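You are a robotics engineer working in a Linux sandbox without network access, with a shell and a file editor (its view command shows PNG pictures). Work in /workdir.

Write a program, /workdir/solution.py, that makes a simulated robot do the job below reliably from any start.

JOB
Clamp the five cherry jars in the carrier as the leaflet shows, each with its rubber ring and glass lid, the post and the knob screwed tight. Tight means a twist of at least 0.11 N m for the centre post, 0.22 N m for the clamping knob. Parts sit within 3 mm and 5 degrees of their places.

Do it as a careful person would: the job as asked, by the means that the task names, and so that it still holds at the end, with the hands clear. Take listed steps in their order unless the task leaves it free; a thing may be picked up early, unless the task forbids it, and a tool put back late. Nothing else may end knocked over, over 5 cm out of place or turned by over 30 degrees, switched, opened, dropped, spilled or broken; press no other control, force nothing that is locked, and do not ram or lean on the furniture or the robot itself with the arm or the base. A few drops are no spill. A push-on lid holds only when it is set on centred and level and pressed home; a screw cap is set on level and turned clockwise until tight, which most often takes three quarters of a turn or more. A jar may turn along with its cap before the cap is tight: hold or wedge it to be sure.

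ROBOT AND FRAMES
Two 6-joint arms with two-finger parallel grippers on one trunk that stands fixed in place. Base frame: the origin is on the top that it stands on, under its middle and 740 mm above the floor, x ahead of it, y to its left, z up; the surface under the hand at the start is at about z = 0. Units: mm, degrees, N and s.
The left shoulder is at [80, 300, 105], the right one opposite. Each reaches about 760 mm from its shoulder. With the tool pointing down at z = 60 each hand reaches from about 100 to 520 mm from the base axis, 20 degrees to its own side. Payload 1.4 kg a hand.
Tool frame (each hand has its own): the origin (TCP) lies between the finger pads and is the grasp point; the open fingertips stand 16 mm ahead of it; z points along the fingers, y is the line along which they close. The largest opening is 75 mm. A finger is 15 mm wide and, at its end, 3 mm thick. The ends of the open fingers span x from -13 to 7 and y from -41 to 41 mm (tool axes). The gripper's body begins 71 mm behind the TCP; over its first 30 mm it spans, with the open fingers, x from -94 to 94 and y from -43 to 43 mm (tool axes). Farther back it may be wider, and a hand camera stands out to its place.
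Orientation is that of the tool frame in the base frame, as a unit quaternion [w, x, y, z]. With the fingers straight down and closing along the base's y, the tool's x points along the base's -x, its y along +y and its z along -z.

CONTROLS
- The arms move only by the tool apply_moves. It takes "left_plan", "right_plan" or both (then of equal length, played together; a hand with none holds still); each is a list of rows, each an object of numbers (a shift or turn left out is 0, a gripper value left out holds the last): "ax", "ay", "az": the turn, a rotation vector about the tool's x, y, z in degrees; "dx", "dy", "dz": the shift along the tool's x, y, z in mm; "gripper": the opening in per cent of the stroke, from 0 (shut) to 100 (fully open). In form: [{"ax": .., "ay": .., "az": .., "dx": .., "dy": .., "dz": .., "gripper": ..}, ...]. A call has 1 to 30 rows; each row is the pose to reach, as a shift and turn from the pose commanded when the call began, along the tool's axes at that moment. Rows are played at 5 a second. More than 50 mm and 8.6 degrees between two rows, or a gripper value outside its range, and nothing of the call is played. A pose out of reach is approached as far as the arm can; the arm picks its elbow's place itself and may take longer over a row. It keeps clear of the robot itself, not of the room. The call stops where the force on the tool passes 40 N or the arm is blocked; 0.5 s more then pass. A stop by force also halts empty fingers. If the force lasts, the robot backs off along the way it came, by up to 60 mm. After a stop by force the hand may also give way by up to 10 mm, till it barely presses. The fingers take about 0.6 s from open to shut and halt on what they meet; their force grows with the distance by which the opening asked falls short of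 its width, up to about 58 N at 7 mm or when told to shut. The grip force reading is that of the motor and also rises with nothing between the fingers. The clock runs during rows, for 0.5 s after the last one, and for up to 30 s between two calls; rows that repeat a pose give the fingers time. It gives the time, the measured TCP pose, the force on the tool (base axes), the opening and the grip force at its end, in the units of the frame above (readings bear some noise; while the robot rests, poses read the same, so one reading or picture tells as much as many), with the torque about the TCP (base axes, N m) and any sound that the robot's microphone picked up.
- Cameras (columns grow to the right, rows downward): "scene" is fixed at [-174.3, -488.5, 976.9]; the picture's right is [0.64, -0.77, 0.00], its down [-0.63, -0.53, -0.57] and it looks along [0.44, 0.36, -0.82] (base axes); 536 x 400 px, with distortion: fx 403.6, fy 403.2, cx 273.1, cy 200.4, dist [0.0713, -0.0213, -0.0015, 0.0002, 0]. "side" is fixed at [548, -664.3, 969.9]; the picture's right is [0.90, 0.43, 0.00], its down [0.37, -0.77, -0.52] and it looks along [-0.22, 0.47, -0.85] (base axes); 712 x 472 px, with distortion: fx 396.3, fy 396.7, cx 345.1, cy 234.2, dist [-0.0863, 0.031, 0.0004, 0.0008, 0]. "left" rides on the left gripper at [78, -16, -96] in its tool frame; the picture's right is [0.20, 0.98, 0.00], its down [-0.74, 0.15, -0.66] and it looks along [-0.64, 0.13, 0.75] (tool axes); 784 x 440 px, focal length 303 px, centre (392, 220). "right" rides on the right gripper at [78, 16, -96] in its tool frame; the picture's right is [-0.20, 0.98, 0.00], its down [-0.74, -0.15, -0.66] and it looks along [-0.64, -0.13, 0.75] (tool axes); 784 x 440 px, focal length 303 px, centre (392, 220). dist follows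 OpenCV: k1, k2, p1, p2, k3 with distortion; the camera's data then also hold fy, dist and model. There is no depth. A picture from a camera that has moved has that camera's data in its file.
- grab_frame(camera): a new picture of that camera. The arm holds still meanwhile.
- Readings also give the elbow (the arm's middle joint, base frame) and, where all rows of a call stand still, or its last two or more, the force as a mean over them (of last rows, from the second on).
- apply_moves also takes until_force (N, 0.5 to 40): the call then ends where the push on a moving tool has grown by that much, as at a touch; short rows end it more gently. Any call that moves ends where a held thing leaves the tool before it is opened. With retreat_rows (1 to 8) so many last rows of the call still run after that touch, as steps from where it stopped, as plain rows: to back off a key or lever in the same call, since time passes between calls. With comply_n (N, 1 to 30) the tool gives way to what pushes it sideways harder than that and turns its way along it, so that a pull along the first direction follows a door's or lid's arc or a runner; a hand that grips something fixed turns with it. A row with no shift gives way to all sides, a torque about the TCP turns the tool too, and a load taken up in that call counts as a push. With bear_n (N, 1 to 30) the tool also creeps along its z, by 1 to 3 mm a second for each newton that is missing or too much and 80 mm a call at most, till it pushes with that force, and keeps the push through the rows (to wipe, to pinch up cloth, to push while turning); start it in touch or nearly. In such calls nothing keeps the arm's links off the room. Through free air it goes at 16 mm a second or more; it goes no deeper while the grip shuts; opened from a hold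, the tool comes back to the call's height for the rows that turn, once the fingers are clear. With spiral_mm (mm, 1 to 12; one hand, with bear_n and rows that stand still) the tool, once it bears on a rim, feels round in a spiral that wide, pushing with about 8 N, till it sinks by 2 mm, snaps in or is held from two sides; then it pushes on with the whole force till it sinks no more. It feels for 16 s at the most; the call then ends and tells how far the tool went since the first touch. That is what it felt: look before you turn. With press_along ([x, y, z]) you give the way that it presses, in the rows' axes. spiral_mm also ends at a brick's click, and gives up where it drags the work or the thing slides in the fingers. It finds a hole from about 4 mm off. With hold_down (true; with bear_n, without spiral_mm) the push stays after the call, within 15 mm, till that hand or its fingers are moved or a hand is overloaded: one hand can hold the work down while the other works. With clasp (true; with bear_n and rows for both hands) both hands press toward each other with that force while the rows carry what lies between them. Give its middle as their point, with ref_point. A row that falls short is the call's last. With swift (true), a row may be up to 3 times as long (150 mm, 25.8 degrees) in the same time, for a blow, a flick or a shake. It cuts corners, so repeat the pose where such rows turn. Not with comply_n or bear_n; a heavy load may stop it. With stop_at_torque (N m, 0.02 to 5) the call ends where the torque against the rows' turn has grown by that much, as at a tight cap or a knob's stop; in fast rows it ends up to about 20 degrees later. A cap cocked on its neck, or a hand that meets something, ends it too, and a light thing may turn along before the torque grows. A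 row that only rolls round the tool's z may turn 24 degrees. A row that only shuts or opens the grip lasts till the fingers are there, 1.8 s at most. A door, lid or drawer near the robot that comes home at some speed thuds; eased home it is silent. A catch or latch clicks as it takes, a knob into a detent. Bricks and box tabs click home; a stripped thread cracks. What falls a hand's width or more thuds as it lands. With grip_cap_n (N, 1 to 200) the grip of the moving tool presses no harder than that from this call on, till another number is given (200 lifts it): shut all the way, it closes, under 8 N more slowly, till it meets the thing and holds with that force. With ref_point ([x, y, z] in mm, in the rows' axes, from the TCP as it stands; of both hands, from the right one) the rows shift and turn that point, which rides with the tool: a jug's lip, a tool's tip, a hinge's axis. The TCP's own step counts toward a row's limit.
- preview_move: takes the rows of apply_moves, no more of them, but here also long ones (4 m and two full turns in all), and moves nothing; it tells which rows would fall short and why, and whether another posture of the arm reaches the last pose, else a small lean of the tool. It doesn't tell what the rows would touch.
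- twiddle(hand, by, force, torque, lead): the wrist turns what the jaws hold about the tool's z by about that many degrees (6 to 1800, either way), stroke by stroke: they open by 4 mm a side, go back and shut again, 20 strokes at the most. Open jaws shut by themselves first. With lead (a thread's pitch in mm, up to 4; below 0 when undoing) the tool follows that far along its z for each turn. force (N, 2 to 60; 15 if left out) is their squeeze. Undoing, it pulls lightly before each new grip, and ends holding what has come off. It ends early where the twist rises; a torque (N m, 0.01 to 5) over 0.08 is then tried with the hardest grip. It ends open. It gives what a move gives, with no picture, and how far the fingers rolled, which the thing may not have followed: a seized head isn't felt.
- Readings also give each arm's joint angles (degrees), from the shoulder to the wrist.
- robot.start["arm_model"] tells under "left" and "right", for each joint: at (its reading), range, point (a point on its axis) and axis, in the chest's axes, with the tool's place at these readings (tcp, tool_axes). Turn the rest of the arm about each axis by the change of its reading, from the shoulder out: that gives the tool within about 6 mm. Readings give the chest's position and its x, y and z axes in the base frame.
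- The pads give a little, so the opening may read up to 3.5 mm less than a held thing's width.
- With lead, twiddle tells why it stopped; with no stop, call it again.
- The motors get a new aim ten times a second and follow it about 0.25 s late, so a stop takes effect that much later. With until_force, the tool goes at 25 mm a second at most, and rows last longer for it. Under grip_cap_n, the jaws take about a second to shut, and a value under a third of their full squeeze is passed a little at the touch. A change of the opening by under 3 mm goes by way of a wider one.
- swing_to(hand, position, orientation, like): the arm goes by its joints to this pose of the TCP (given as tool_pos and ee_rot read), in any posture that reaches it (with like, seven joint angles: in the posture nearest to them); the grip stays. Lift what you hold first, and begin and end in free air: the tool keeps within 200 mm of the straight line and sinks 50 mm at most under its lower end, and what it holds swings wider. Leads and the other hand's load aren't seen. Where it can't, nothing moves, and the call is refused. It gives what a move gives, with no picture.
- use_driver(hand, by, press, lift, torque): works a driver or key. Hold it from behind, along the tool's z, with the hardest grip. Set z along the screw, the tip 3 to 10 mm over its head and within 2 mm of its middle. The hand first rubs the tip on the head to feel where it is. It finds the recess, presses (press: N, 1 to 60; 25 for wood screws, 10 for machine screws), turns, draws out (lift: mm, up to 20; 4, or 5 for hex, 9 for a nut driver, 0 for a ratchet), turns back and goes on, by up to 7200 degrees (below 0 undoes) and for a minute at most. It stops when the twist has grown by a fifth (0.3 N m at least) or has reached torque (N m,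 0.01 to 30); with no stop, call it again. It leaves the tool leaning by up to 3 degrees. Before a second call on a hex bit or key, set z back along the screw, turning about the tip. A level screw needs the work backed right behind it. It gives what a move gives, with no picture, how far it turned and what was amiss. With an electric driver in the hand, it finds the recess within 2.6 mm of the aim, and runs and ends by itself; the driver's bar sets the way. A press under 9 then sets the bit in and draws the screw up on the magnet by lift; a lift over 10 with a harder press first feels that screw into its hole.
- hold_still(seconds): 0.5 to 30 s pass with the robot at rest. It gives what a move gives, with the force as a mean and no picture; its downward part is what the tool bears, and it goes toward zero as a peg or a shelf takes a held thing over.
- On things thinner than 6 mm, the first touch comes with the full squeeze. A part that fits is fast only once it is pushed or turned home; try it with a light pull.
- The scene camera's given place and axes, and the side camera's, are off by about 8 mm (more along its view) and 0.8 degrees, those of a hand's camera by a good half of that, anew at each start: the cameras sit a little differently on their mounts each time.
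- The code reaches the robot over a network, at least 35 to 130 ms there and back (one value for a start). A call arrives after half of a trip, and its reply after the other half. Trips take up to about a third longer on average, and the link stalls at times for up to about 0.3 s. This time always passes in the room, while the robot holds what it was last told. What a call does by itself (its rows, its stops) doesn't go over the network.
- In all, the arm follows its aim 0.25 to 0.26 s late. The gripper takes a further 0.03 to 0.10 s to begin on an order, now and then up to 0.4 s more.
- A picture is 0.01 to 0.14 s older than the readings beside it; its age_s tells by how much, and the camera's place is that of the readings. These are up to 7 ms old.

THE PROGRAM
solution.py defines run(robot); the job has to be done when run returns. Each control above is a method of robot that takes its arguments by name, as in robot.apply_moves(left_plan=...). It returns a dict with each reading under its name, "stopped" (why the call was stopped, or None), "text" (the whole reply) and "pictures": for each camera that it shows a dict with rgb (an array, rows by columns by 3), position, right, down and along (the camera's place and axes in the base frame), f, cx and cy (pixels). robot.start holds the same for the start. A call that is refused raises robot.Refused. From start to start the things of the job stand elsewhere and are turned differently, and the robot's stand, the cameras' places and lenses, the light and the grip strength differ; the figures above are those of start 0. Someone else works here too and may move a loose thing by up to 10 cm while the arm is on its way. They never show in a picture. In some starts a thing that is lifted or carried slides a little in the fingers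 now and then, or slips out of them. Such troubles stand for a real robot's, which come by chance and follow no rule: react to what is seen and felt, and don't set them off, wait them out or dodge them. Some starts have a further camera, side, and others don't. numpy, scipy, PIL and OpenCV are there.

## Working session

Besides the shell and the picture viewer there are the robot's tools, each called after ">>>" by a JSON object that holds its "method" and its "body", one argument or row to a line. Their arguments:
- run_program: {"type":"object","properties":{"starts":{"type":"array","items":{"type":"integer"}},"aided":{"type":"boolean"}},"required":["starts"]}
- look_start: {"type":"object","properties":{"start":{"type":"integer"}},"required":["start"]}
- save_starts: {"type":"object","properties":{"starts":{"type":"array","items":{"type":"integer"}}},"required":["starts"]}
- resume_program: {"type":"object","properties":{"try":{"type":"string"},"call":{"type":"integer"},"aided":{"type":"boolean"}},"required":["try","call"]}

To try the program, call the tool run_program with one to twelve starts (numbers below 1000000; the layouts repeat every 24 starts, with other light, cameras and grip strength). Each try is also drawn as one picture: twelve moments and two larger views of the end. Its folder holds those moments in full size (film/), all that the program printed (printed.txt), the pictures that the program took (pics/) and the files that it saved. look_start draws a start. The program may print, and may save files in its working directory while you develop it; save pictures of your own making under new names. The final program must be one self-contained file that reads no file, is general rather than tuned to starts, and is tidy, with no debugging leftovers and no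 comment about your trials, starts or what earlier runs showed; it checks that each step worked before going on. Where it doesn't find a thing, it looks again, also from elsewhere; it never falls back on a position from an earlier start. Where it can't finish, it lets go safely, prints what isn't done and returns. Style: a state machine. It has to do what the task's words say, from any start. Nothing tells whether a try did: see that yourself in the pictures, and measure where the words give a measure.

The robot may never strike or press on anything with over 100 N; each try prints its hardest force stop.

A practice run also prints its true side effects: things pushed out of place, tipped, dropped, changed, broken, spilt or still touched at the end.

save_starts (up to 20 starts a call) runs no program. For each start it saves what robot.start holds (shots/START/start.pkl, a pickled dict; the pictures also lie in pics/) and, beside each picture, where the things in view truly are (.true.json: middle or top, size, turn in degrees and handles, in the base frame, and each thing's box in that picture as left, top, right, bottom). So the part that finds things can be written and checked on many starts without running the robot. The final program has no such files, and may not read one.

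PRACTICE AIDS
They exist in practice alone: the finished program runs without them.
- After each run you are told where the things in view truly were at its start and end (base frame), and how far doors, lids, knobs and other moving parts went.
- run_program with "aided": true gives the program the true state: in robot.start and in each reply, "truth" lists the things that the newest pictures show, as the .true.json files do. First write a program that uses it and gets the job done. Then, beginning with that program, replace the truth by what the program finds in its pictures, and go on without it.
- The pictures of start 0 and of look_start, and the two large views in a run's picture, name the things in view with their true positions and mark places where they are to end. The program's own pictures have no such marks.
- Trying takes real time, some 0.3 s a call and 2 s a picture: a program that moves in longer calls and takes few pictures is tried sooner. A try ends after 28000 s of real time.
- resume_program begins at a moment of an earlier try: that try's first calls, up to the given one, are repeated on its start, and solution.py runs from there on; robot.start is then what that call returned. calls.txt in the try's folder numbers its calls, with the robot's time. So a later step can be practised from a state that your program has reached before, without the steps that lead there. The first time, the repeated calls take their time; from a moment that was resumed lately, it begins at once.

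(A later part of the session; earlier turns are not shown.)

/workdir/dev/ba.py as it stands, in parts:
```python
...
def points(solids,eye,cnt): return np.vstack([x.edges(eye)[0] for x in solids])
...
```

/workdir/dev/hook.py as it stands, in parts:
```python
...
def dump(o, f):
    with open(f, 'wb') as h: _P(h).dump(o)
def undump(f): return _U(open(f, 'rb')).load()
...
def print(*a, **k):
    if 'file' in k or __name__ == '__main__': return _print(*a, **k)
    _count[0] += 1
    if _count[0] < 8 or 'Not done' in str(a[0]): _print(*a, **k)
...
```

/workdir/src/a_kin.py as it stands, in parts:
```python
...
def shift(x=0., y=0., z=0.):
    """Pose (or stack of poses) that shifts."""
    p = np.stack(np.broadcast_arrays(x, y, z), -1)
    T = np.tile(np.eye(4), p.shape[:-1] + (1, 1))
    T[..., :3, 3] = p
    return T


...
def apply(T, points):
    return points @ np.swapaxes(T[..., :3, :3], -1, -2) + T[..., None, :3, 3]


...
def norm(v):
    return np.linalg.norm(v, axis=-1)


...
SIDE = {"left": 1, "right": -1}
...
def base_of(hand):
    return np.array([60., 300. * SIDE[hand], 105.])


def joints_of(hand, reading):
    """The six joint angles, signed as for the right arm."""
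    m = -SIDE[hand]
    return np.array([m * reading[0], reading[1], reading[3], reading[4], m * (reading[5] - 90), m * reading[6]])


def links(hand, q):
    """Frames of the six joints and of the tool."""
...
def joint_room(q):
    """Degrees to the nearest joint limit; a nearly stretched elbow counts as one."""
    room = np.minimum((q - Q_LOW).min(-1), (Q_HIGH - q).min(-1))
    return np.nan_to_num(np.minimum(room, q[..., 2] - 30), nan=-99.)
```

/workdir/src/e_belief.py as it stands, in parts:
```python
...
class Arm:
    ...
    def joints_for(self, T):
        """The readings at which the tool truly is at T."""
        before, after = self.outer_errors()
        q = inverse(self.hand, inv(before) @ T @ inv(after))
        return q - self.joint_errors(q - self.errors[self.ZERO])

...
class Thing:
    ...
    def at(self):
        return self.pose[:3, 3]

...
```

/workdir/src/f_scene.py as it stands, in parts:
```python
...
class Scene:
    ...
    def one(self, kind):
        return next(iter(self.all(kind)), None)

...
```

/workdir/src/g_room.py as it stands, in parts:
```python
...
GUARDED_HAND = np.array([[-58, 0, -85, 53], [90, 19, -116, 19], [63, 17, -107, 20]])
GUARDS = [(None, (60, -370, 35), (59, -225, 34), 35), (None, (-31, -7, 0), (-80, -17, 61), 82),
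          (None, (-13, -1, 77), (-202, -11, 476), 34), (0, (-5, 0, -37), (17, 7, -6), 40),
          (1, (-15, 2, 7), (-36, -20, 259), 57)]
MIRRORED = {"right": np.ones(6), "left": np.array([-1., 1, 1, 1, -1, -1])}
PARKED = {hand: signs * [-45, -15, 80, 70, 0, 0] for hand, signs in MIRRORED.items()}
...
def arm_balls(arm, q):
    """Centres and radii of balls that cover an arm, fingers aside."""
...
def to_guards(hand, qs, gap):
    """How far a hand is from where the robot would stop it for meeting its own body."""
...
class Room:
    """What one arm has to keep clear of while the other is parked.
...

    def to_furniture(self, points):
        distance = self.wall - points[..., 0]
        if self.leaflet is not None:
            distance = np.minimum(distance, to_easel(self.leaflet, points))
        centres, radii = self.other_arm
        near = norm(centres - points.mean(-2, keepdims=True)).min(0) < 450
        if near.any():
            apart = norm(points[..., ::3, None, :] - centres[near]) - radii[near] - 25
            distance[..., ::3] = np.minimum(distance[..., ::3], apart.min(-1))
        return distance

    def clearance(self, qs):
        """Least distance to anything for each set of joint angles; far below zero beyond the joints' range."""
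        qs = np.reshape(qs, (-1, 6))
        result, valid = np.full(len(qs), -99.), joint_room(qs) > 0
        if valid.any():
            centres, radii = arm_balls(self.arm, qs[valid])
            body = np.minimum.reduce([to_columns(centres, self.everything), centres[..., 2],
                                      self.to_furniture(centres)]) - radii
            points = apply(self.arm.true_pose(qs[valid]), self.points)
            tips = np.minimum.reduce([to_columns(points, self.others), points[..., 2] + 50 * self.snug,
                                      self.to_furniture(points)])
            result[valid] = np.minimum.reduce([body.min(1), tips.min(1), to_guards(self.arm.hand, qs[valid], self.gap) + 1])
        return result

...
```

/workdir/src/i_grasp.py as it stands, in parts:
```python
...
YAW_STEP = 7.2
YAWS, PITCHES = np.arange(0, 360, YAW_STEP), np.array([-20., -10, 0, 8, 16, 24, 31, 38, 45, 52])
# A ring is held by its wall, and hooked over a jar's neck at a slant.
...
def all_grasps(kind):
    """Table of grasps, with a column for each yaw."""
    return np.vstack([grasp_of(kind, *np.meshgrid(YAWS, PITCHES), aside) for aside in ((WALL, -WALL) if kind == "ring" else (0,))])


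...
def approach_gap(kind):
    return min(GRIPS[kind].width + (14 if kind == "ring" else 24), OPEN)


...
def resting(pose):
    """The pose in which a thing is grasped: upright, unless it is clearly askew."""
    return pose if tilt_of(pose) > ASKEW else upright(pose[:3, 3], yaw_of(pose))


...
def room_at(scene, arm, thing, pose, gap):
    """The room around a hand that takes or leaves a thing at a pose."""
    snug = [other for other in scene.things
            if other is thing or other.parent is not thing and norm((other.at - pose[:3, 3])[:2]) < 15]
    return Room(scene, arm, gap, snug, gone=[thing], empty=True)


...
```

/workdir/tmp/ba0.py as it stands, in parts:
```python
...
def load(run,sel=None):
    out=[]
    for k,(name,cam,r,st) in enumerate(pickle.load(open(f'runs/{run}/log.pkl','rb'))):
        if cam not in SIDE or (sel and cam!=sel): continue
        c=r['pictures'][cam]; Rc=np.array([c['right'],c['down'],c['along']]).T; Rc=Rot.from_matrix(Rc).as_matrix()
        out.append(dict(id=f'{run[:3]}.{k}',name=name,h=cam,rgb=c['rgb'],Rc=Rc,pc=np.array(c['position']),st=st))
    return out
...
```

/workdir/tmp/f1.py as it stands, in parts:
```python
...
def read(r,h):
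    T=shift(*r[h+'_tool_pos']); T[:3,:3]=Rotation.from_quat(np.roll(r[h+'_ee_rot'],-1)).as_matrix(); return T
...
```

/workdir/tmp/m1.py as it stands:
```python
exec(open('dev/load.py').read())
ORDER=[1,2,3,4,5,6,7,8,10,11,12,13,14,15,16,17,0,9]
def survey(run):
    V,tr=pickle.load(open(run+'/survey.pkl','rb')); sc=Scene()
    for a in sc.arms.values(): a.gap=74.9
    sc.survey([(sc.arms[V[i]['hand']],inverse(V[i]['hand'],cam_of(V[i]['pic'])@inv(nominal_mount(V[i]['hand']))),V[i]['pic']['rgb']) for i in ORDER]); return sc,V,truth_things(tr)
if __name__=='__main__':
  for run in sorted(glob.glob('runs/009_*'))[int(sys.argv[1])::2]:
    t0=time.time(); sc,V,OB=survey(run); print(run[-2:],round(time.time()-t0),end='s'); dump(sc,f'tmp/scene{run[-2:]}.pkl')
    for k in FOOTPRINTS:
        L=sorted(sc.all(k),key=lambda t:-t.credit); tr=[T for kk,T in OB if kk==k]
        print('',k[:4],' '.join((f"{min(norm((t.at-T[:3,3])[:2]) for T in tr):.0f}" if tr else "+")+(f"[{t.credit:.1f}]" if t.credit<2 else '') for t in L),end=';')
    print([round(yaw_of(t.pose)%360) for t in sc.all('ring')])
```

View /workdir/runs/025_start50/film/00_0s.png

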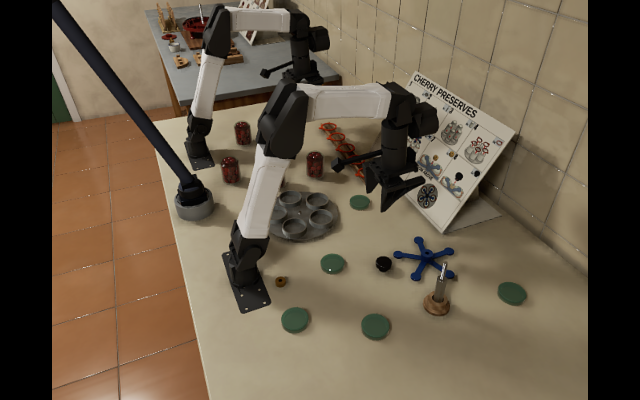

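```bash
cd /workdir && cat tmp/p2.py; cat dev/load.py; ls -d runs/*/ | tr '\n' ' '; echo; ls runs/*/ck004?_choose.pkl | tr '\n' ' '; cat tmp/m4.py | head -40
```

```text
exec(open('dev/load.py').read())
for f in sorted(glob.glob('tmp/scene*.pkl'))[int(sys.argv[1])::2]:
    sc=undump(f); out=[]; t0=time.time()
    for a in sc.arms.values(): a.q=PARKED[a.hand]
    if sc.one("stand") and not sc.one("post"): sc.add("post", shift(z=7), [.7, .7, .5, 1, 1, 17], sc.one("stand")).credit = 1
    for i in range(60):
        kind=next((k for k in STEPS if places_for(sc,k)),None)
        if not kind: break
        things=[t for t in sc.all(kind) if not t.placed]
        if not things:
            pl=places_for(sc,kind)[0]; t=sc.add(kind,pl.local,[1]*6,pl.holder); t.placed=True; out.append(kind+':none'); continue
        p=plan_for(sc,things,places_for(sc,kind))
        if p is None:
            out.append(kind.upper()+':FAIL'); pl=places_for(sc,kind)[0]; things[0].put(pl.local,[1]*6,pl.holder); things[0].placed=True; continue
        out.append(f"{kind[0]}{p.arm.hand[0].upper()}{np.degrees(np.arccos(-p.grasp[2,2])):.0f}{'>' if p.place.holder is None else ''}({p.merit*10:.0f})")
        p.thing.put(p.place.local,[1]*6,p.place.holder); p.thing.placed=p.place.holder is not None
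    print(int(f[-6:-4])%24,fmt(sc.one('carrier').at[:2],0),f'{time.time()-t0:.0f}s',' '.join(out),flush=True)
import os; os.environ['OMP_NUM_THREADS']='1'; os.environ['OPENBLAS_NUM_THREADS']='1'
import json,pickle,time,glob,sys
for _f in sorted(glob.glob('src/[ab]_*.py'))+sorted(glob.glob('src/[c-z]_*.py'))+['dev/viz.py','dev/hook.py']: exec(compile(open('/workdir/'+_f).read(),_f,'exec'))
np.set_printoptions(precision=2,suppress=True,linewidth=170)
def draw(im,ol,scale=1,col=None):
    for (x,y),s in zip(ol.pixels,ol.coloured): cv2.circle(im,(int(round((x+.5)*scale-.5)),int(round((y+.5)*scale-.5))),0 if scale<2.5 else 1,col or((0,255,255) if s else (255,0,255)),-1)
def crop(rgb,ols,t='',S=380):
    p=np.vstack([o.pixels for o in ols]); c=(p.min(0)+p.max(0))/2; w=max((p.max(0)-p.min(0)).max()*1.25,50); k=S/w
    im=cv2.warpAffine(rgb,np.array([[k,0,S/2-k*c[0]],[0,k,S/2-k*c[1]]]),(S,S),flags=cv2.INTER_CUBIC)
    for o in ols:
        for q,s in zip(o.pixels,o.coloured): cv2.circle(im,tuple(np.round((q-c)*k+S/2).astype(int).tolist()),1 if k>2 else 0,(0,255,255) if s else (255,0,255),-1)
    return lab(im,t)
def cam_of(p):
    T=shift(*p['position']); T[:3,:3]=Rotation.from_matrix(np.array([p['right'],p['down'],p['along']]).T).as_matrix(); return T
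def truth_things(tr):
    out=[]
    for t in tr:
        k=t['name'].split()[1]; p=np.array(list(t['centre'][:2])+[t['foot_top_z'][0]],float); y=t['yaw']
        if k=='ring': p[:2]-=polar(4.5,y)
        if k in('carrier','star'): y+=90
        out.append((k,upright(p,y)))
    return out
def adj(T):
    A=np.zeros((6,6)); R=T[:3,:3]; A[:3,:3]=A[3:,3:]=R; A[:3,3:]=np.radians(np.cross(T[:3,3],R.T).T); return A
def unpack(s):
    if isinstance(s,dict): s=s['rgb']
    return s if s.ndim==3 else cv2.imdecode(s,1)
runs/003_start0/ runs/004_start0/ runs/005_start0/ runs/007_start0/ runs/007_start3/ runs/008_start0/ runs/008_start3/ runs/009_start24/ runs/009_start27/ runs/009_start28/ runs/009_start29/ runs/009_start30/ runs/009_start33/ runs/009_start37/ runs/009_start38/ runs/009_start40/ runs/009_start42/ runs/009_start44/ runs/009_start46/ runs/010_start0/ runs/011_start0/ runs/012_start0/ runs/013_start0/ runs/013_start33/ runs/014_start33/ runs/015_start0/ runs/015_start33/ runs/016_start0/ runs/017_start27/ runs/017_start33/ runs/018_start33/ runs/019_start24/ runs/019_start27/ runs/019_start33/ runs/019_start37/ runs/020_start24/ runs/020_start25/ runs/020_start26/ runs/020_start28/ runs/020_start29/ runs/020_start31/ runs/020_start32/ runs/020_start34/ runs/021_start24/ runs/022_start24/ runs/023_start24/ runs/024_start28/ runs/025_start48/ runs/025_start50/ runs/025_start53/ runs/025_start59/ runs/025_start60/ runs/025_start63/ runs/025_start64/ runs/025_start65/ runs/025_start67/ runs/025_start68/ runs/025_start69/ runs/025_start70/ 
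runs/013_start0/ck0044_choose.pkl runs/013_start0/ck0046_choose.pkl runs/013_start33/ck0044_choose.pkl runs/017_start27/ck0044_choose.pkl runs/017_start33/ck0044_choose.pkl runs/019_start24/ck0044_choose.pkl runs/019_start24/ck0046_choose.pkl runs/019_start27/ck0044_choose.pkl runs/019_start33/ck0044_choose.pkl runs/019_start37/ck0044_choose.pkl runs/019_start37/ck0046_choose.pkl runs/020_start25/ck0044_choose.pkl runs/020_start25/ck0046_choose.pkl runs/020_start28/ck0044_choose.pkl runs/020_start29/ck0044_choose.pkl runs/020_start29/ck0046_choose.pkl runs/020_start31/ck0044_choose.pkl runs/020_start32/ck0044_choose.pkl runs/020_start32/ck0048_choose.pkl runs/020_start34/ck0044_choose.pkl runs/025_start48/ck0044_choose.pkl runs/025_start48/ck0046_choose.pkl runs/025_start50/ck0044_choose.pkl runs/025_start53/ck0044_choose.pkl runs/025_start53/ck0046_choose.pkl runs/025_start59/ck0044_choose.pkl runs/025_start59/ck0046_choose.pkl runs/025_start60/ck0044_choose.pkl runs/025_start60/ck0046_choose.pkl runs/025_start63/ck0044_choose.pkl runs/025_start64/ck0044_choose.pkl runs/025_start64/ck0046_choose.pkl runs/025_start65/ck0044_choose.pkl runs/025_start65/ck0046_choose.pkl runs/025_start67/ck0044_choose.pkl runs/025_start68/ck0044_choose.pkl runs/025_start68/ck0048_choose.pkl runs/025_start69/ck0044_choose.pkl runs/025_start69/ck0046_choose.pkl runs/025_start70/ck0044_choose.pkl runs/025_start70/ck0046_choose.pkl exec(open('tmp/m1.py').read().split("if __name__")[0])
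import resource
t0=time.time(); sc,V,OB=survey(sorted(glob.glob('runs/009_*'))[0]); print(time.time()-t0,resource.getrusage(0).ru_maxrss/1e3,[t.kind for t in sc.things])
```

```bash
cd /workdir && ls tmp/scene*.pkl | tr '\n' ' '; cat > tmp/q3.py <<'E'
exec(open('dev/load.py').read())
src={}
for f in sorted(glob.glob('tmp/scene*.pkl')): src[int(f[-6:-4])%24]=('s',f)
for f in sorted(glob.glob('runs/02[05]*/ck0044_choose.pkl')): src[int(f.split('start')[1].split('/')[0])%24]=('j',f)
os.makedirs('tmp/lay',exist_ok=True)
for l,(k,f) in sorted(src.items()):
    sc=undump(f); sc=sc[0].scene if k=='j' else sc
    dump(sc,f'tmp/lay/{l:02d}.pkl')
    near=[(t.kind,*np.round(t.at[:2]).astype(int).tolist(),int(min(norm((t.at-base_of(h))[:2]) for h in SIDE))) for t in sc.things]
    print(l,f[:20],len(sc.things),[n for n in near if n[3]<150 or n[3]>560 or norm(n[1:3])<150])
E
timeout 100 python tmp/q3.py
```

```text
tmp/scene24.pkl tmp/scene27.pkl tmp/scene28.pkl tmp/scene29.pkl tmp/scene30.pkl tmp/scene33.pkl tmp/scene37.pkl tmp/scene38.pkl tmp/scene40.pkl tmp/scene42.pkl tmp/scene44.pkl tmp/scene46.pkl 0 runs/025_start48/ck0 20 [('jar', 696, 244, 638), ('jar', 181, 327, 124), ('lid', 153, -226, 118), ('lid', 166, -371, 127), ('lid', 650, -425, 603)]
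1 runs/020_start25/ck0 20 [('lid', 186, -258, 132)]
2 runs/025_start50/ck0 20 [('lid', 583, -586, 596), ('washer', 135, -350, 89)]
3 tmp/scene27.pkl 20 [('lid', 568, -603, 591)]
4 runs/020_start28/ck0 20 [('lid', 120, 29, 277)]
5 runs/025_start53/ck0 20 [('jar', 114, 56, 250), ('jar', 208, 318, 149), ('jar', 30, 145, 157), ('washer', 88, -82, 219)]
6 tmp/scene30.pkl 20 [('lid', 119, -76, 231), ('jar', 572, 583, 585)]
7 runs/020_start31/ck0 20 [('lid', 128, -36, 272), ('jar', 170, 213, 140), ('jar', 680, 318, 620)]
8 runs/020_start32/ck0 20 [('jar', 620, 469, 585), ('lid', 171, -252, 121)]
9 tmp/scene33.pkl 20 [('jar', 126, 166, 149)]
10 runs/020_start34/ck0 20 [('lid', 156, -191, 145), ('lid', 153, -413, 146)]
11 runs/025_start59/ck0 20 [('lid', 44, -159, 142), ('jar', 86, 163, 139)]
12 runs/025_start60/ck0 20 []
13 tmp/scene37.pkl 20 [('stand', 466, -715, 580)]
14 tmp/scene38.pkl 20 [('jar', 619, -38, 617), ('stand', 423, -809, 625)]
15 runs/025_start63/ck0 20 [('lid', 190, -375, 149), ('lid', 165, -259, 113)]
16 runs/025_start64/ck0 20 [('jar', 178, 349, 127), ('lid', 150, -197, 137)]
17 runs/025_start65/ck0 20 [('jar', 610, 478, 577), ('jar', 188, 238, 141), ('washer', 142, -263, 90)]
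18 tmp/scene42.pkl 20 [('jar', 621, 189, 571), ('jar', 185, 239, 139)]
19 runs/025_start67/ck0 20 []
20 runs/025_start68/ck0 20 [('lid', 41, -119, 182), ('jar', 646, 487, 615), ('lid', 631, -179, 583)]
21 runs/025_start69/ck0 20 [('jar', 173, 302, 113), ('lid', 173, -390, 144)]
22 runs/025_start70/ck0 20 [('jar', 113, 417, 128)]
```

```bash
cd /workdir && cat > tmp/q4.py <<'E'
exec(open('dev/load.py').read())
f=[f for f in sorted(glob.glob('runs/025_start50/ck*_choose.pkl')) if int(f.split('/ck')[1][:4])>620][0]
job,n,name=undump(f); sc=job.scene; w=sc.one('washer'); print(f,w.at,w.credit)
for arm in sc.arms.values():
    room=room_at(sc,arm,w,w.pose,approach_gap('washer'))
    tools=resting(w.pose)@all_grasps('washer')
    qs=arm.joints_for(shift(z=np.array([0,20.,28]))[:,None]@tools.reshape(-1,4,4))
    slack=joint_room(qs).min(0).reshape(tools.shape[:2])
    ok=(slack>0).ravel()
    g=np.full(len(ok),-99.); c=g.copy()
    if ok.any():
        g[ok]=to_guards(arm.hand,qs[:,ok].reshape(-1,6),room.gap).reshape(3,-1).min(0)
        c[ok]=room.clearance(qs[:,ok]).reshape(3,-1).min(0)
    print(arm.hand)
    for name,tab in (('slack',slack),('guards',g),('clear',c)):
        print(name)
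        for p,row in zip(PITCHES,tab.reshape(slack.shape)): print(f'{p:4.0f}',' '.join(f'{max(v,-99):3.0f}' if v>-99 else '  .' for v in row[::2]))
E
timeout 100 python tmp/q4.py; cat tmp/n15.py | head -60
```

```text
runs/025_start50/ck0630_choose.pkl [ 130.04 -352.08    0.34] 4
left
slack
 -20   .   .   .   .   .   .   .   .   .   .   .   .   .   .   .   .   .   .   .   .   .   .   .   .   .
 -10   .   .   .   .   .   .   .   .   .   .   .   .   .   .   .   .   .   .   .   .   .   .   .   .   .
   0   .   .   .   .   .   .   .   .   .   .   .   .   .   .   .   .   .   .   .   .   .   .   .   .   .
   8   .   .   .   .   .   .   .   .   .   .   .   .   .   .   .   .   .   .   .   .   .   .   .   .   .
  16   .   .   .   .   .   .   .   .   .   .   .   .   .   .   .   .   .   .   .   .   .   .   .   .   .
  24   .   .   .   .   .   .   .   .   .   .   .   .   .   .   .   .   .   .   .   .   .   .   .   .   .
  31   .   .   .   .   .   .   .   .   .   .   .   .   .   .   .   .   .   .   .   .   .   .   .   .   .
  38   .   .   .   .   .   .   .   .   .   .   .   .   .   .   .   .   .   .   .   .   .   .   .   .   .
  45   .   .   .   .   .   .   .   .   .   .   .   .   .   .   .   .   .   .   .   .   .   .   .   .   .
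  52   .   .   .   .   .   .   .   .   .   .   .   .   .   .   .   .   .  -5  16  22  20   8   .   .   .
guards
 -20   .   .   .   .   .   .   .   .   .   .   .   .   .   .   .   .   .   .   .   .   .   .   .   .   .
 -10   .   .   .   .   .   .   .   .   .   .   .   .   .   .   .   .   .   .   .   .   .   .   .   .   .
   0   .   .   .   .   .   .   .   .   .   .   .   .   .   .   .   .   .   .   .   .   .   .   .   .   .
   8   .   .   .   .   .   .   .   .   .   .   .   .   .   .   .   .   .   .   .   .   .   .   .   .   .
  16   .   .   .   .   .   .   .   .   .   .   .   .   .   .   .   .   .   .   .   .   .   .   .   .   .
  24   .   .   .   .   .   .   .   .   .   .   .   .   .   .   .   .   .   .   .   .   .   .   .   .   .
  31   .   .   .   .   .   .   .   .   .   .   .   .   .   .   .   .   .   .   .   .   .   .   .   .   .
  38   .   .   .   .   .   .   .   .   .   .   .   .   .   .   .   .   .   .   .   .   .   .   .   .   .
  45   .   .   .   .   .   .   .   .   .   .   .   .   .   .   .   .   .   .   .   .   .   .   .   .   .
  52   .   .   .   .   .   .   .   .   .   .   .   .   .   .   .   .   .   . 174 151 140 146   .   .   .
clear
 -20   .   .   .   .   .   .   .   .   .   .   .   .   .   .   .   .   .   .   .   .   .   .   .   .   .
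 -10   .   .   .   .   .   .   .   .   .   .   .   .   .   .   .   .   .   .   .   .   .   .   .   .   .
   0   .   .   .   .   .   .   .   .   .   .   .   .   .   .   .   .   .   .   .   .   .   .   .   .   .
   8   .   .   .   .   .   .   .   .   .   .   .   .   .   .   .   .   .   .   .   .   .   .   .   .   .
  16   .   .   .   .   .   .   .   .   .   .   .   .   .   .   .   .   .   .   .   .   .   .   .   .   .
  24   .   .   .   .   .   .   .   .   .   .   .   .   .   .   .   .   .   .   .   .   .   .   .   .   .
  31   .   .   .   .   .   .   .   .   .   .   .   .   .   .   .   .   .   .   .   .   .   .   .   .   .
  38   .   .   .   .   .   .   .   .   .   .   .   .   .   .   .   .   .   .   .   .   .   .   .   .   .
  45   .   .   .   .   .   .   .   .   .   .   .   .   .   .   .   .   .   .   .   .   .   .   .   .   .
  52   .   .   .   .   .   .   .   .   .   .   .   .   .   .   .   .   .   . -13 -25 -39 -46   .   .   .
right
slack
 -20  14  14  14  15  14  14  12   9   5  -1  -8  -9  -3   4   9  12  14  14  15  14  14  14  13  13  13
 -10  17  16  16  16  15  13  11   8   5  -3 -37 -39  -2   5   8  11  13  15  16  16  16  17  17  17  17
   0  19  18  17  16  14  12  10   8  -6 -27 -50 -49 -25  -4   7  10  12  14  16  17  18  19  19  19  19
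   8  19  19  17  15  13  10   8  -4 -20 -37 -55 -52 -35 -18  -2   8  10  12  15  17  18  19  19  19  19
  16  16  16  16  13  10   8  -3 -17 -31 -44 -57 -54 -41 -28 -14  -0   7  10  13  15  16  16  15  15  15
  24  13  14  13  10   7  -3 -15 -27 -38 -49 -59 -55 -45 -35 -24 -12   0   7   9  12  15  13  12  12  12
  31  11  12   9   6  -2 -14 -25 -34 -43 -52 -60 -56 -48 -39 -30 -21 -10   1   6   9  12  12  10  10  10
  38  10   7   4  -3 -14 -24 -32 -40 -47 -54 -61 -57 -50 -43 -36 -28 -20 -10   1   4   6   9   9  -1   5
  45  -1  -0  -7 -16 -24 -32 -39 -45 -51 -56 -62 -57 -52 -46 -40 -34 -28 -20 -12  -3  -0  -1   0 -14   1
  52 -12 -16 -22 -28 -33 -39 -44 -49 -54 -58 -62 -58 -53 -49 -44 -40 -34 -29 -23 -17 -11  -8 -16 -49 -19
guards
 -20 -23 -15  -6 -16 -25 -31 -32 -49 -70   .   .   .   . -70 -48 -42 -39 -30 -19  -7  -0   1 -11 -20 -25
 -10 -34 -19 -16 -24 -30 -32 -34 -57 -79   .   .   .   . -75 -54 -38 -39 -36 -27 -17  -5  -7 -23 -37 -42
   0 -40 -22 -26 -32 -34 -33 -38 -58   .   .   .   .   .   . -54 -35 -39 -39 -35 -26 -16 -14 -32 -53 -59
   8 -43 -26 -33 -37 -37 -32 -41   .   .   .   .   .   .   .   . -36 -38 -41 -40 -33 -24 -19 -38 -60 -65
  16 -43 -35 -40 -41 -37 -30   .   .   .   .   .   .   .   .   .   . -35 -41 -43 -39 -32 -22 -41 -64 -67
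  24 -38 -42 -45 -43 -36   .   .   .   .   .   .   .   .   .   .   . -30 -39 -44 -43 -38 -29 -38 -61 -64
  31 -39 -45 -48 -43   .   .   .   .   .   .   .   .   .   .   .   .   . -36 -44 -45 -40 -32 -35 -61 -61
  38 -38 -46 -48   .   .   .   .   .   .   .   .   .   .   .   .   .   .   . -42 -46 -41 -35 -34   . -53
  45   .   .   .   .   .   .   .   .   .   .   .   .   .   .   .   .   .   .   .   .   .   . -42   . -40
  52   .   .   .   .   .   .   .   .   .   .   .   .   .   .   .   .   .   .   .   .   .   .   .   .   .
clear
 -20 -22 -14  -5 -15 -24 -30 -31 -48 -69   .   .   .   . -69 -47 -41 -38 -29 -18  -6   1  -0 -10 -19 -24
 -10 -33 -18 -15 -23 -29 -31 -33 -56 -78   .   .   .   . -74 -53 -37 -38 -35 -26 -16  -4 -12 -22 -36 -41
   0 -39 -21 -25 -31 -33 -32 -37 -57   .   .   .   .   .   . -53 -34 -38 -38 -34 -25 -15 -14 -31 -52 -58
   8 -42 -25 -32 -36 -36 -31 -40   .   .   .   .   .   .   .   . -35 -37 -40 -39 -32 -23 -18 -37 -59 -64
  16 -42 -34 -39 -40 -36 -29   .   .   .   .   .   .   .   .   .   . -34 -40 -42 -38 -31 -21 -40 -63 -66
  24 -37 -41 -44 -42 -35   .   .   .   .   .   .   .   .   .   .   . -29 -38 -43 -42 -37 -28 -37 -60 -63
  31 -38 -44 -47 -42   .   .   .   .   .   .   .   .   .   .   .   .   . -35 -43 -44 -39 -31 -34 -60 -60
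  38 -37 -45 -47   .   .   .   .   .   .   .   .   .   .   .   .   .   .   . -41 -45 -40 -34 -33   . -52
  45   .   .   .   .   .   .   .   .   .   .   .   .   .   .   .   .   .   .   .   .   .   . -41   . -39
  52   .   .   .   .   .   .   .   .   .   .   .   .   .   .   .   .   .   .   .   .   .   .   .   .   .
exec(open('dev/load.py').read())
from scipy.optimize import minimize
Q,B=pickle.load(open('tmp/selfcol.pkl','rb')); Q2,B2=pickle.load(open('tmp/selfcol2.pkl','rb')); A=pickle.load(open('tmp/selfcol3.pkl','rb'))
exec(open('dev/x3.py').read().split('def run')[0])
Q=np.vstack([Q,Q2]); B=np.r_[B,B2]; k=np.abs(d_(Q))<25; Q,B=Q[k],B[k]
G=np.r_[np.full(len(Q),75.),A[:,1]]; Q=np.vstack([Q,A[:,3:]]); B=np.r_[B,A[:,2]>0]
fr=links('right',Q); T=fr[6]; TU=inv(fr[1])@T; T1=inv(fr[0])@T; print(len(Q),B.sum())
rng=np.random.default_rng(int(sys.argv[1]))
F0=np.array([[0,3,0,18],[0,20,-57,17],[-65,8,-62,32]],float)
H0=np.array([[-45,0,-100,50],[97,20,-112,15],[55,16,-103,22],[15,10,-100,29]],float)
C0=np.array([[60,-300,20,60,-300,60,45],[59,-373,38,58,-226,37,35],[-10,0,10,-20,0,73,65],[-30,0,100,-150,0,500,25],[-19,0,2,-40,0,260,54],[0,0,-40,20,0,0,45]],float); frames=[T,T,T,T,TU,T1]
def unpack_(x): return x[:F0.size].reshape(-1,4),x[F0.size:F0.size+H0.size].reshape(-1,4),x[F0.size+H0.size:].reshape(-1,7)
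nf=len(F0)
def dist(x):
    F,H,C=unpack_(x); f=F[None,:,:3]+np.outer(G/2,[0,1,0])[:,None]
    L=np.concatenate([f,f*[1,-1,1],np.broadcast_to(H[:,:3],(len(G),len(H),3))],1); R=np.r_[F[:,3],F[:,3],H[:,3]]
    P=np.stack([apply(M,L) for M in frames],2)
    a,d=C[:,:3],C[:,3:6]-C[:,:3]; t=np.clip(((P-a)*d).sum(-1)/(d*d).sum(-1),0,1); v=P-a-t[...,None]*d; n=norm(v)
    return n-R[:,None]-C[:,6],v/n[...,None],t
y=np.where(B,-1.,1.)
def loss(x,s,tau):
    D,u,t=dist(x); m=D.min((1,2)); w=np.exp(-(D-m[:,None,None])/tau); z=w.sum((1,2)); w/=z[:,None,None]; d=m-tau*np.log(z)
    L=np.logaddexp(0,-y*d/s); Lr=4*np.log1p(L/4); g=-y/s/(1+np.exp(np.clip(y*d/s,-50,50)))/(1+L/4); w=w*g[:,None,None]
    wu=w[...,None]*u
    gH=np.c_[sum((wu[:,:,c]@M[:,:3,:3]).sum(0) for c,M in enumerate(frames)),-w.sum((0,2))]
    gF=gH[:nf]+gH[nf:2*nf]*[1,-1,1,1]
    gC=np.c_[-(wu*(1-t[...,None])).sum((0,1)),-(wu*t[...,None]).sum((0,1)),-w.sum((0,1))]
    return Lr.sum()+.002*((x-x0)**2).sum(), np.r_[gF.ravel(),gH[2*nf:].ravel(),gC.ravel()]+.004*(x-x0)
x0=np.r_[F0.ravel(),H0.ravel(),C0.ravel()]; x=x0+rng.normal(size=len(x0))*4*int(sys.argv[1])
for s,tau in ((4,2.5),(2,1),(1,.4)):
    x=minimize(loss,x,args=(s,tau),jac=True,method='L-BFGS-B',options=dict(maxiter=200)).x
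    D=dist(x)[0]; d=D.min((1,2)); print(s,'bad passed',(d[B]>0).sum(),(d[B]>2).sum(),(d[B]>4).sum(),'good lost',(d[~B]<0).sum(),(d[~B]<-2).sum(),(d[~B]<-4).sum())
for p in unpack_(x): print(p.round(0).astype(int).tolist())
cnt=np.zeros(D.shape[1:],int)
for Di in D[np.abs(d)<6]: cnt[np.unravel_index(Di.argmin(),Di.shape)]+=1
print(cnt)
```

```bash
cd /workdir && sed -i 's/^job,n,name=undump(f)/PITCHES=np.array([-38.,-33,-27,-20,-10]); job,n,name=undump(f)/' tmp/q4.py && timeout 100 python tmp/q4.py | sed -n '/right/,$p'; cat dev/x3.py
```

```text
right
slack
 -38   7   8  10  11  13  14  14  12   7   3  -5 -33 -10   6  11  14  14  13  11  10   8   7   6   6   6
 -33   9  10  11  12  13  14  13  11   7  -1 -10 -37  -3   6  11  13  14  14  12  11  10   9   8   8   8
 -27  11  12  13  13  14  14  13  10   5  -2 -13 -30  -4   4   9  12  14  14  14  13  12  11  11  11  11
 -20  14  14  14  15  14  14  12   9   5  -1  -8  -9  -3   4   9  12  14  14  15  14  14  14  13  13  13
 -10  17  16  16  16  15  13  11   8   5  -3 -37 -39  -2   5   8  11  13  15  16  16  16  17  17  17  17
guards
 -38  -1  -2  -1  -1 -13 -25 -33 -36 -53 -73   .   .   . -69 -69 -55 -40 -18  -8   1   4   8  10   5   1
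 -33  -7  -6  -3  -5 -17 -27 -33 -37 -59   .   .   .   . -63 -62 -53 -43 -22  -8   0   3   6   4  -2  -6
 -27 -14 -11  -4 -10 -21 -29 -33 -41 -63   .   .   .   . -67 -53 -50 -43 -26 -13  -1   1   5  -3 -10 -14
 -20 -23 -15  -6 -16 -25 -31 -32 -49 -70   .   .   .   . -70 -48 -42 -39 -30 -19  -7  -0   1 -11 -20 -25
 -10 -34 -19 -16 -24 -30 -32 -34 -57 -79   .   .   .   . -75 -54 -38 -39 -36 -27 -17  -5  -7 -23 -37 -42
clear
 -38  -0  -1   0  -0 -12 -24 -32 -35 -52 -72   .   .   . -68 -68 -54 -39 -17  -7  -0   1  -0   1   6   2
 -33  -6  -5  -2  -4 -16 -26 -32 -36 -58   .   .   .   . -62 -61 -52 -42 -21  -7  -0   1  -0   1  -1  -5
 -27 -13 -10  -3  -9 -20 -28 -32 -40 -62   .   .   .   . -66 -52 -49 -42 -25 -12  -0   1  -0  -2  -9 -13
 -20 -22 -14  -5 -15 -24 -30 -31 -48 -69   .   .   .   . -69 -47 -41 -38 -29 -18  -6   1  -0 -10 -19 -24
 -10 -33 -18 -15 -23 -29 -31 -33 -56 -78   .   .   .   . -74 -53 -37 -38 -35 -26 -16  -4 -12 -22 -36 -41
H_=np.array([[0,43,-4,16],[-3,-36,-4,20],[0,60,-57,15],[-2,-57,-57,18],[-63,35,-65,42],[-67,-50,-62,31],[-39,-5,-111,47],[97,20,-112,15],[23,16,-103,29]],float)
C_=np.array([[33,-300,28,56,-292,103,53],[59,-373,38,58,-226,37,35],[-34,-21,10,-55,-3,73,75],[-19,4,2,-42,-2,260,54]],float)
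def d_(q):
    fr=links('right',q); out=[]
    for i,c in enumerate(C_):
        P=apply(inv(fr[1])@fr[6] if i==3 else fr[6],H_[:,:3]); a,d=c[:3],c[3:6]-c[:3]; t=np.clip((P-a)@d/(d@d),0,1)
        out.append((norm(P-a-t[...,None]*d)-H_[:,3]-c[6]).min(-1))
    return np.min(out,0)
def run(robot):
    out=[]; sc=Scene(); b=Body(robot,sc); rng=np.random.default_rng(1)
    for hand,gap in (('right',75),('left',75),('right',36),('left',12)):
        arm=sc.arms[hand]; b.grip(arm,gap); aim=forward(hand,arm.q); n=0
        while n<(330 if gap>70 else 130):
            qs=[]
            while len(qs)<3:
                at=[rng.uniform(0,260),rng.uniform(-500,20),rng.choice([0,0,0,30,70])]
                if norm(np.array(at[:2])-[60,-300])<105 or norm(np.array(at[:2]))<70: continue
                q=inverse('right',upright(at)@grasp_of(rng.choice(['lid','jar']),rng.uniform(0,360,40),rng.uniform(-20,45,40)))
                q=q[joint_room(q)>2]
                if len(q): q=q[np.abs(d_(q)+(75-gap)/8)<9]
                if len(q):
                    high=q[0]-[0,8,32,0,0,0]
                    if d_(high)>20 and joint_room(high)>1: qs.append((q[0]*MIRRORED[hand],high*MIRRORED[hand]))
            way=[]; now=arm.q
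            for q,high in qs: way+=list(np.linspace(now,high,5)[1:])+list(np.linspace(high,q,4)[1:])+[high]; now=high
            rows=[dict(zip(ROW_KEYS,map(float,s))) for s in vector_of(inv(aim)@forward(hand,np.array(way)))]
            try: t=robot.preview_move(**{hand+'_plan':rows})['text']
            except robot.Refused as e: continue
            out.append((hand,gap,[q for q,_ in qs],t)); n+=1
    pickle.dump(out,open('prev.pkl','wb')); _print(len(out))
```

```bash
cd /workdir && python - <<'E'
import re
s=open('src/g_room.py').read()
s=s.replace('''GUARDS = [(None, (60, -370, 35), (59, -225, 34), 35), (None, (-31, -7, 0), (-80, -17, 61), 82),
          (None, (-13, -1, 77), (-202, -11, 476), 34), (0, (-5, 0, -37), (17, 7, -6), 40),
          (1, (-15, 2, 7), (-36, -20, 259), 57)]''','''GUARDS = [(None, (60, -370, 35), (59, -225, 34), 35), (None, (60, 370, 35), (59, 225, 34), 37),
          (None, (-31, -7, 0), (-80, -17, 61), 82), (None, (-13, -1, 77), (-202, -11, 476), 34),
          (0, (-5, 0, -37), (17, 7, -6), 40), (1, (-15, 2, 7), (-36, -20, 259), 57)]''')
s=s.replace('''    def to_furniture(self, points):
        distance''','''    def to_furniture(self, points, every):
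        distance''')
s=s.replace('''            apart = norm(points[..., ::3, None, :] - centres[near]) - radii[near] - 25
            distance[..., ::3] = np.minimum(distance[..., ::3], apart.min(-1))''','''            apart = norm(points[..., ::every, None, :] - centres[near]) - radii[near] - 25
            distance[..., ::every] = np.minimum(distance[..., ::every], apart.min(-1))''')
s=s.replace("self.to_furniture(centres)]","self.to_furniture(centres, 1)]").replace("self.to_furniture(points)]","self.to_furniture(points, 3)]")
open('src/g_room.py','w').write(s)
s=open('src/i_grasp.py').read()
s=s.replace("np.array([-20., -10, 0, 8,","np.array([-35., -28, -20, -10, 0, 8,")
open('src/i_grasp.py','w').write(s)
E
cat > tmp/q5.py <<'E'
exec(open('dev/load.py').read())
for f in sorted(glob.glob('runs/025_start*/log.pkl')):
    L=pickle.load(open(f,'rb')); last=None; job=None
    for n,k,kw,r in L:
        if k=='apply_moves' and 'out of reach' in r['text']:
            h='left' if 'left_plan' in kw else 'right'
            q=joints_of(h,r[h+'_joint angles'])
            if last is not None and np.abs(q-last).max()<2: continue
            last=q; job=job or undump(f[:-7]+'ck0044_choose.pkl')[0]; sc=job.scene; arm=sc.arms[h]
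            room=Room(sc,arm,r[h+'_finger_gap'],gone=sc.things)
            c,rad=arm_balls(arm,q[None])
            print(f[9:16],n,h,np.round(q*MIRRORED[h]),'body' if "robot's body" in r['text'] else 'arm',room.clearance(q),to_guards(h,q[None],room.gap),(room.to_furniture(c,1)-rad).min())
E
timeout 100 python tmp/q5.py
```

```text
start53 227 right [ 86.  36.  72.  69.  -9. 101.] body [0.51] [-0.49] 41.029685544967776
start53 236 right [85. 39. 67. 73. -9. 93.] body [1.03] [0.03] 32.6969985327151
start53 245 right [ 90.  37.  69.  73.   1. 111.] body [0.11] [-0.89] 25.86708550245598
start53 254 right [ 82.  36.  76.  66. -19.  97.] body [0.66] [-0.34] 48.85851261000195
start53 263 right [ 82.  32.  82.  60. -19. 105.] body [1.22] [0.22] 45.00626846289461
start53 305 right [ 82.  39.  70.  70. -20.  90.] body [1.16] [0.16] 49.39427068829292
start53 310 right [88. 41. 54. 85. -2. 95.] arm [8.26] [32.02] 8.263782865810754
start53 314 right [89. 39. 65. 75.  1. 97.] body [0.72] [-0.28] 18.132553959768302
start53 316 right [89. 39. 59. 80.  1. 97.] arm [9.53] [18.85] 9.528585062570045
start59 572 left [ 89.  31.  87.  42. -11. -23.] body [7.32] [6.32] 47.42610288177477
start59 577 left [88. 42. 60. 68. -2. 12.] arm [11.06] [24.27] 11.055031359139747
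start63 229 right [  88.   39.   53.   83.   -1. -107.] arm [25.64] [52.54] 25.635809057662016
start64 515 left [ 81.  54.  39.  70. -12. -42.] body [5.33] [4.33] 32.44092256616898
start64 520 left [  85.   54.   36.   83.   -2. -109.] arm [8.46] [29.11] 8.455801946695743
```

```bash
cd /workdir && cat > tmp/q6.py <<'E'
exec(open('dev/load.py').read())
fr=links('right',PARKED['right'])
rods=[(apply(fr[j],np.array([a,b],float))*[1,-1,1],r) for j,a,b,r in GUARDS if j is not None]
print(rods)
for f in sorted(glob.glob('runs/025_start*/log.pkl')):
    L=pickle.load(open(f,'rb')); last=None; job=None
    for n,k,kw,r in L:
        if k=='apply_moves' and 'out of reach' in r['text'] and 'other arm' in r['text']:
            h='left' if 'left_plan' in kw else 'right'
            q=joints_of(h,r[h+'_joint angles'])*MIRRORED[h]
            if last is not None and np.abs(q-last).max()<2: continue
            last=q; F=links('right',q)
            P=np.vstack([apply(F[6],GUARDED_HAND[:,:3]),F[5][:3,3],F[4][:3,3],F[3][:3,3],apply(F[6],np.array([[-44,0,-130.]]))]); R=np.r_[GUARDED_HAND[:,3],0,0,0,0]
            out=[]
            for (a,b),rad in rods:
                t=np.clip((P-a)@(b-a)/((b-a)@(b-a)),0,1); out.append(norm(P-a-t[:,None]*(b-a))-rad-R)
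            print(f[9:16],n,np.round(q),np.round(out[0]),np.round(out[1]))
E
timeout 100 python tmp/q6.py
```

```text
[(array([[ 56.46, 296.46,  68.  ],
       [ 76.97, 307.07,  99.  ]]), 40), (array([[ 64.03, 301.2 , 107.88],
       [-11.99, 256.3 , 345.86]]), 57)]
start53 310 [88. 41. 54. 85. -2. 95.] [ 97. 167. 149. 200. 200. 259. 175.] [43. 47. 40. 87. 87. 89. 88.]
start53 316 [89. 39. 59. 80.  1. 97.] [ 91. 159. 142. 191. 191. 248. 167.] [42. 59. 50. 84. 84. 84. 86.]
start59 577 [88. 42. 60. 68. -2. 12.] [ 42. 214. 186. 163. 163. 225. 135.] [ -1. 166. 139.  73.  73.  83.  69.]
start63 229 [  88.   39.   53.   83.   -1. -107.] [105. 185. 168. 215. 215. 278. 186.] [ 31. 143. 122.  90.  90.  98.  87.]
start64 520 [  85.   54.   36.   83.   -2. -109.] [ 39. 153. 130. 151. 151. 216. 122.] [ -3. 135. 110.  65.  65.  77.  59.]
```

```bash
cd /workdir && python - <<'E'
s=open('src/g_room.py').read()
s=s.replace("(None, (60, 370, 35), (59, 225, 34), 37),","(None, (60, 370, 35), (59, 225, 34), 43),")
s=s.replace("- radii[near] - 25\n","- radii[near] - 52\n")
open('src/g_room.py','w').write(s)
E
timeout 100 python tmp/q5.py; sed -i "s#glob.glob('tmp/scene\*.pkl')#glob.glob('tmp/lay/*.pkl')#" tmp/p2.py; (timeout 570 python tmp/p2.py 0 > tmp/p2a.txt 2>&1 &) ; timeout 550 python tmp/p2.py 1 > tmp/p2b.txt 2>&1; sleep 5; cat tmp/p2a.txt tmp/p2b.txt | sort -n
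```

```text
start53 227 right [ 86.  36.  72.  69.  -9. 101.] body [-5.49] [-6.49] 14.029685544967776
start53 236 right [85. 39. 67. 73. -9. 93.] body [-4.97] [-5.97] 5.696998532715099
start53 245 right [ 90.  37.  69.  73.   1. 111.] body [-5.89] [-6.89] -1.1329144975440215
start53 254 right [ 82.  36.  76.  66. -19.  97.] body [-5.34] [-6.34] 21.858512610001952
start53 263 right [ 82.  32.  82.  60. -19. 105.] body [-4.78] [-5.78] 18.00626846289461
start53 305 right [ 82.  39.  70.  70. -20.  90.] body [-4.84] [-5.84] 22.39427068829292
start53 310 right [88. 41. 54. 85. -2. 95.] arm [-18.74] [26.02] -18.736217134189246
start53 314 right [89. 39. 65. 75.  1. 97.] body [-8.87] [-6.28] -8.867446040231698
start53 316 right [89. 39. 59. 80.  1. 97.] arm [-17.47] [12.85] -17.471414937429955
start59 572 left [ 89.  31.  87.  42. -11. -23.] body [1.32] [0.32] 20.426102881774767
start59 577 left [88. 42. 60. 68. -2. 12.] arm [-15.94] [18.27] -15.944968640860253
start63 229 right [  88.   39.   53.   83.   -1. -107.] arm [-1.36] [46.54] -1.3641909423379843
start64 515 left [ 81.  54.  39.  70. -12. -42.] body [-0.67] [-1.67] 5.440922566168979
start64 520 left [  85.   54.   36.   83.   -2. -109.] arm [-18.54] [23.11] -18.544198053304257
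0 [304 -48] 40s pR0(10) jL0(9) jL0(9) jL16(6) jL0(6) jL52>(3) jR0(9) rL8(8) rL0>(5) rR0(9) rL0(9) rL8(8) rL8(8) lR8(9) lR8(8) lR0(7) lR10(7) lR38(3) sR8(8) wR8(9) kR8(8)
1 [243 159] 31s pR24(7) jL0(9) jL0(9) jL0(8) jL8(8) jL38>(4) jL0(9) rL0(9) rL0(9) rL8(8) rL0(9) rL8(8) lL0(8) lL0(8) lL16(7) lR24(5) lR10>(5) lL0(9) sR31(5) wL8(8) kL16(8)
2 [256 -144] 35s pR10(8) jR8(9) jR10(8) jR16(6) jL0(6) jL10(6) rR24(6) rL16(7) rL24>(4) rR0(9) rL24(6) rL24(6) lR0(8) lR8(8) lR8(8) lR8(8) lR38(3) sR16(7) wR20(3) kR16(8)
3 [200 -98] 38s pR0(10) jR0(9) jL0(9) jR10(8) jL0(9) jL24(5) rR0(8) rL8(8) rL16(6) rL0(9) rL8(8) lR0(9) lR0(9) lR0(9) lR0(9) lR31(4) sR8(8) wR8(8) kR16(8)
4 [327 -0] 34s pR16(8) jL8(8) jL0(8) jR0(9) jL0(9) jL0(8) rL8(7) rL0(7) rL8(8) rL0(8) rL8(8) lR16(7) lL0(8) lR0(7) lR8(8) lR0(8) sR24(6) wR16(8) kR16(8)
5 [323 -58] 45s pR0(9) jL0(9) jR0(9) jR20(6) jL0(7) jL0(5) rL8(8) rR16(7) rL0(9) rL8(8) rL24>(4) rR0(8) lR8(8) lR8(8) lR0(9) lR0(9) lR0(8) sR8(7) wR10(8) kR16(8)
6 [256 272] 29s pR45(4) jL20(5) jL0(9) jL0(9) jL10(8) jL45>(4) jL0(9) rL0(8) rL0(8) rL8(8) rL10(6) rL31>(4) rL0(9) lL0(8) lL0(8) lL0(8) lL16(7) lL16(7) sL24(6) wL16(8) kL8(8)
7 [308 21] 31s pR8(9) jL0(9) jL10(8) jL8(8) jL31(5) jL52>(1) jL0(8) rL8(8) rL0(7) rL8(8) rL8(8) rL8(8) lL8(7) lR16(7) lR0(7) lR8(8) lR0(8) sR16(7) wL16(8) kR16(8)
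8 [327 151] 34s pR20(7) jL0(9) jL0(9) jL0(9) jL10(7) jL38>(4) jL0(9) rL0(9) rL0(9) rL8(8) rL8(8) rL10(6) lL8(9) lL8(8) lL0(8) lR0>(5) lL0(9) lR10(6) sR31(5) wL16(8) kL16(8)
9 [328 50] 32s pR0(9) jL0(9) jL0(9) jL0(8) jL8(9) jL0(8) rL0(8) rL0(9) rL0(8) rL8(8) rL0(9) lR8(8) lL8(8) lR10(7) lR8(7) lR24(6) sR16(7) wR16(8) kR16(7)
10 [328 -151] 38s pR10(7) jR0(9) jR0(9) jL8>(5) jR0(9) jL10(6) jL10(5) rR0(8) rL16(7) rR10(6) rL16>(5) rR0(9) rL16(7) lR8(9) lR0(9) lR0(9) lR0(8) lR8(7) sR8(8) wR8(9) kR8(9)
11 [267 31] 41s pR0(10) jL0(9) jR8(8) jL8(9) jL0(9) jL0(7) rL0(9) rL0(9) rL0(7) rL8(8) rL0(8) lR16(7) lR0(8) lL10(7) lR8(8) lR8(3) sR16(7) wR16(8) kR16(8)
12 [210 -67] 33s pR16(8) jL0(9) jL8(9) jL0(6) jL16(8) jL8(7) rL8(8) rL0(6) rL10(7) rL8(6) rL16(7) lR8(9) lR0(9) lR0(8) lR0(9) lR0(8) sR8(8) wR8(9) kR8(9)
13 [259 -276] 34s pR38(5) jR10(7) jR0(9) jR0(9) jL0>(5) jR0(9) jL38>(4) jR0(9) rR0(9) rR8(8) rR0(9) rR16(6) rL0>(4) rR10(8) lR0(8) lR0(8) lR0(9) lR0(9) lR0(9) sR16(7) wR8(9) kR8(8)
14 [275 -306] 26s pR52(3) jR0(9) jR0(9) jR10(8) jR16(7) jR52>(2) jR0(8) rR8(8) rR8(7) rR16(7) rR24(6) rL16>(4) rR0(9) lR0(8) lR0(8) lR0(8) lR8(8) lR10(6) sR24(6) wR8(8) kR16(8)
15 [327 -50] 42s pR10(9) jR0(9) jL0(9) jL10(6) jL16(8) jL8>(4) jR0(9) rR8(7) rR31(5) rL16(7) rL24>(4) rR0(9) rL8(8) lR8(9) lR8(8) lR0(9) lR0(8) lR10(7) sR8(8) wR10(8) kR8(9)
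16 [327 50] 32s pR10(8) jL0(9) jL0(9) jL0(9) jL0(9) jL0(8) rL0(9) rL0(9) rL0(9) rL8(8) rL0(9) lL8(8) lL8(8) lR10(7) lR8(7) lR20(5) sR16(7) wR16(7) kL10(8)
17 [327 51] 38s pR0(9) jL0(9) jL0(9) jL0(9) jL8(8) jL38>(4) jL0(9) rL8(8) rL0(9) rL0(8) rL8(8) rL0(9) lL8(8) lR0(8) lR8(7) lR16(6) lL24(5) sR16(7) wR28(4) kR16(7)
18 [174 -129] 35s pR10(9) jR16(8) jR0(9) jL0(9) jL0(7) jL45>(3) jR0(9) rR16(7) rR16(6) rL8(8) rL16(7) rL8(8) lR0(9) lR0(8) lR0(9) lR0(9) lR0(8) sR8(8) wR8(9) kR8(9)
19 [327 150] 31s pR20(7) jL0(9) jL0(9) jL0(9) jL0(9) jL20(5) rL0(9) rL0(9) rL8(8) rL0(9) rL8(7) lL8(8) lL0(8) lL10(7) lR0>(5) lL0(9) lR24(6) sR31(5) wL24(6) kL8(8)
20 [260 135] 35s pR16(8) jL0(9) jL0(9) jL0(9) jL10(8) jL45>(3) jL0(9) rL0(9) rL0(9) rL0(8) rL0(9) rL16(7) lL0(9) lL10(8) lR16(7) lL8(5) lR38>(3) lL0(9) sR24(6) wL8(9) kL8(9)
21 [297 52] 34s pR10(8) jL0(9) jL0(9) jL0(9) jL0(8) jL31>(4) jL0(9) rL0(9) rL0(9) rL0(9) rL8(8) rL0(9) lR8(8) lL16(7) lR10(7) lR8(7) lR20(5) sR16(7) wR16(7) kL16(7)
```

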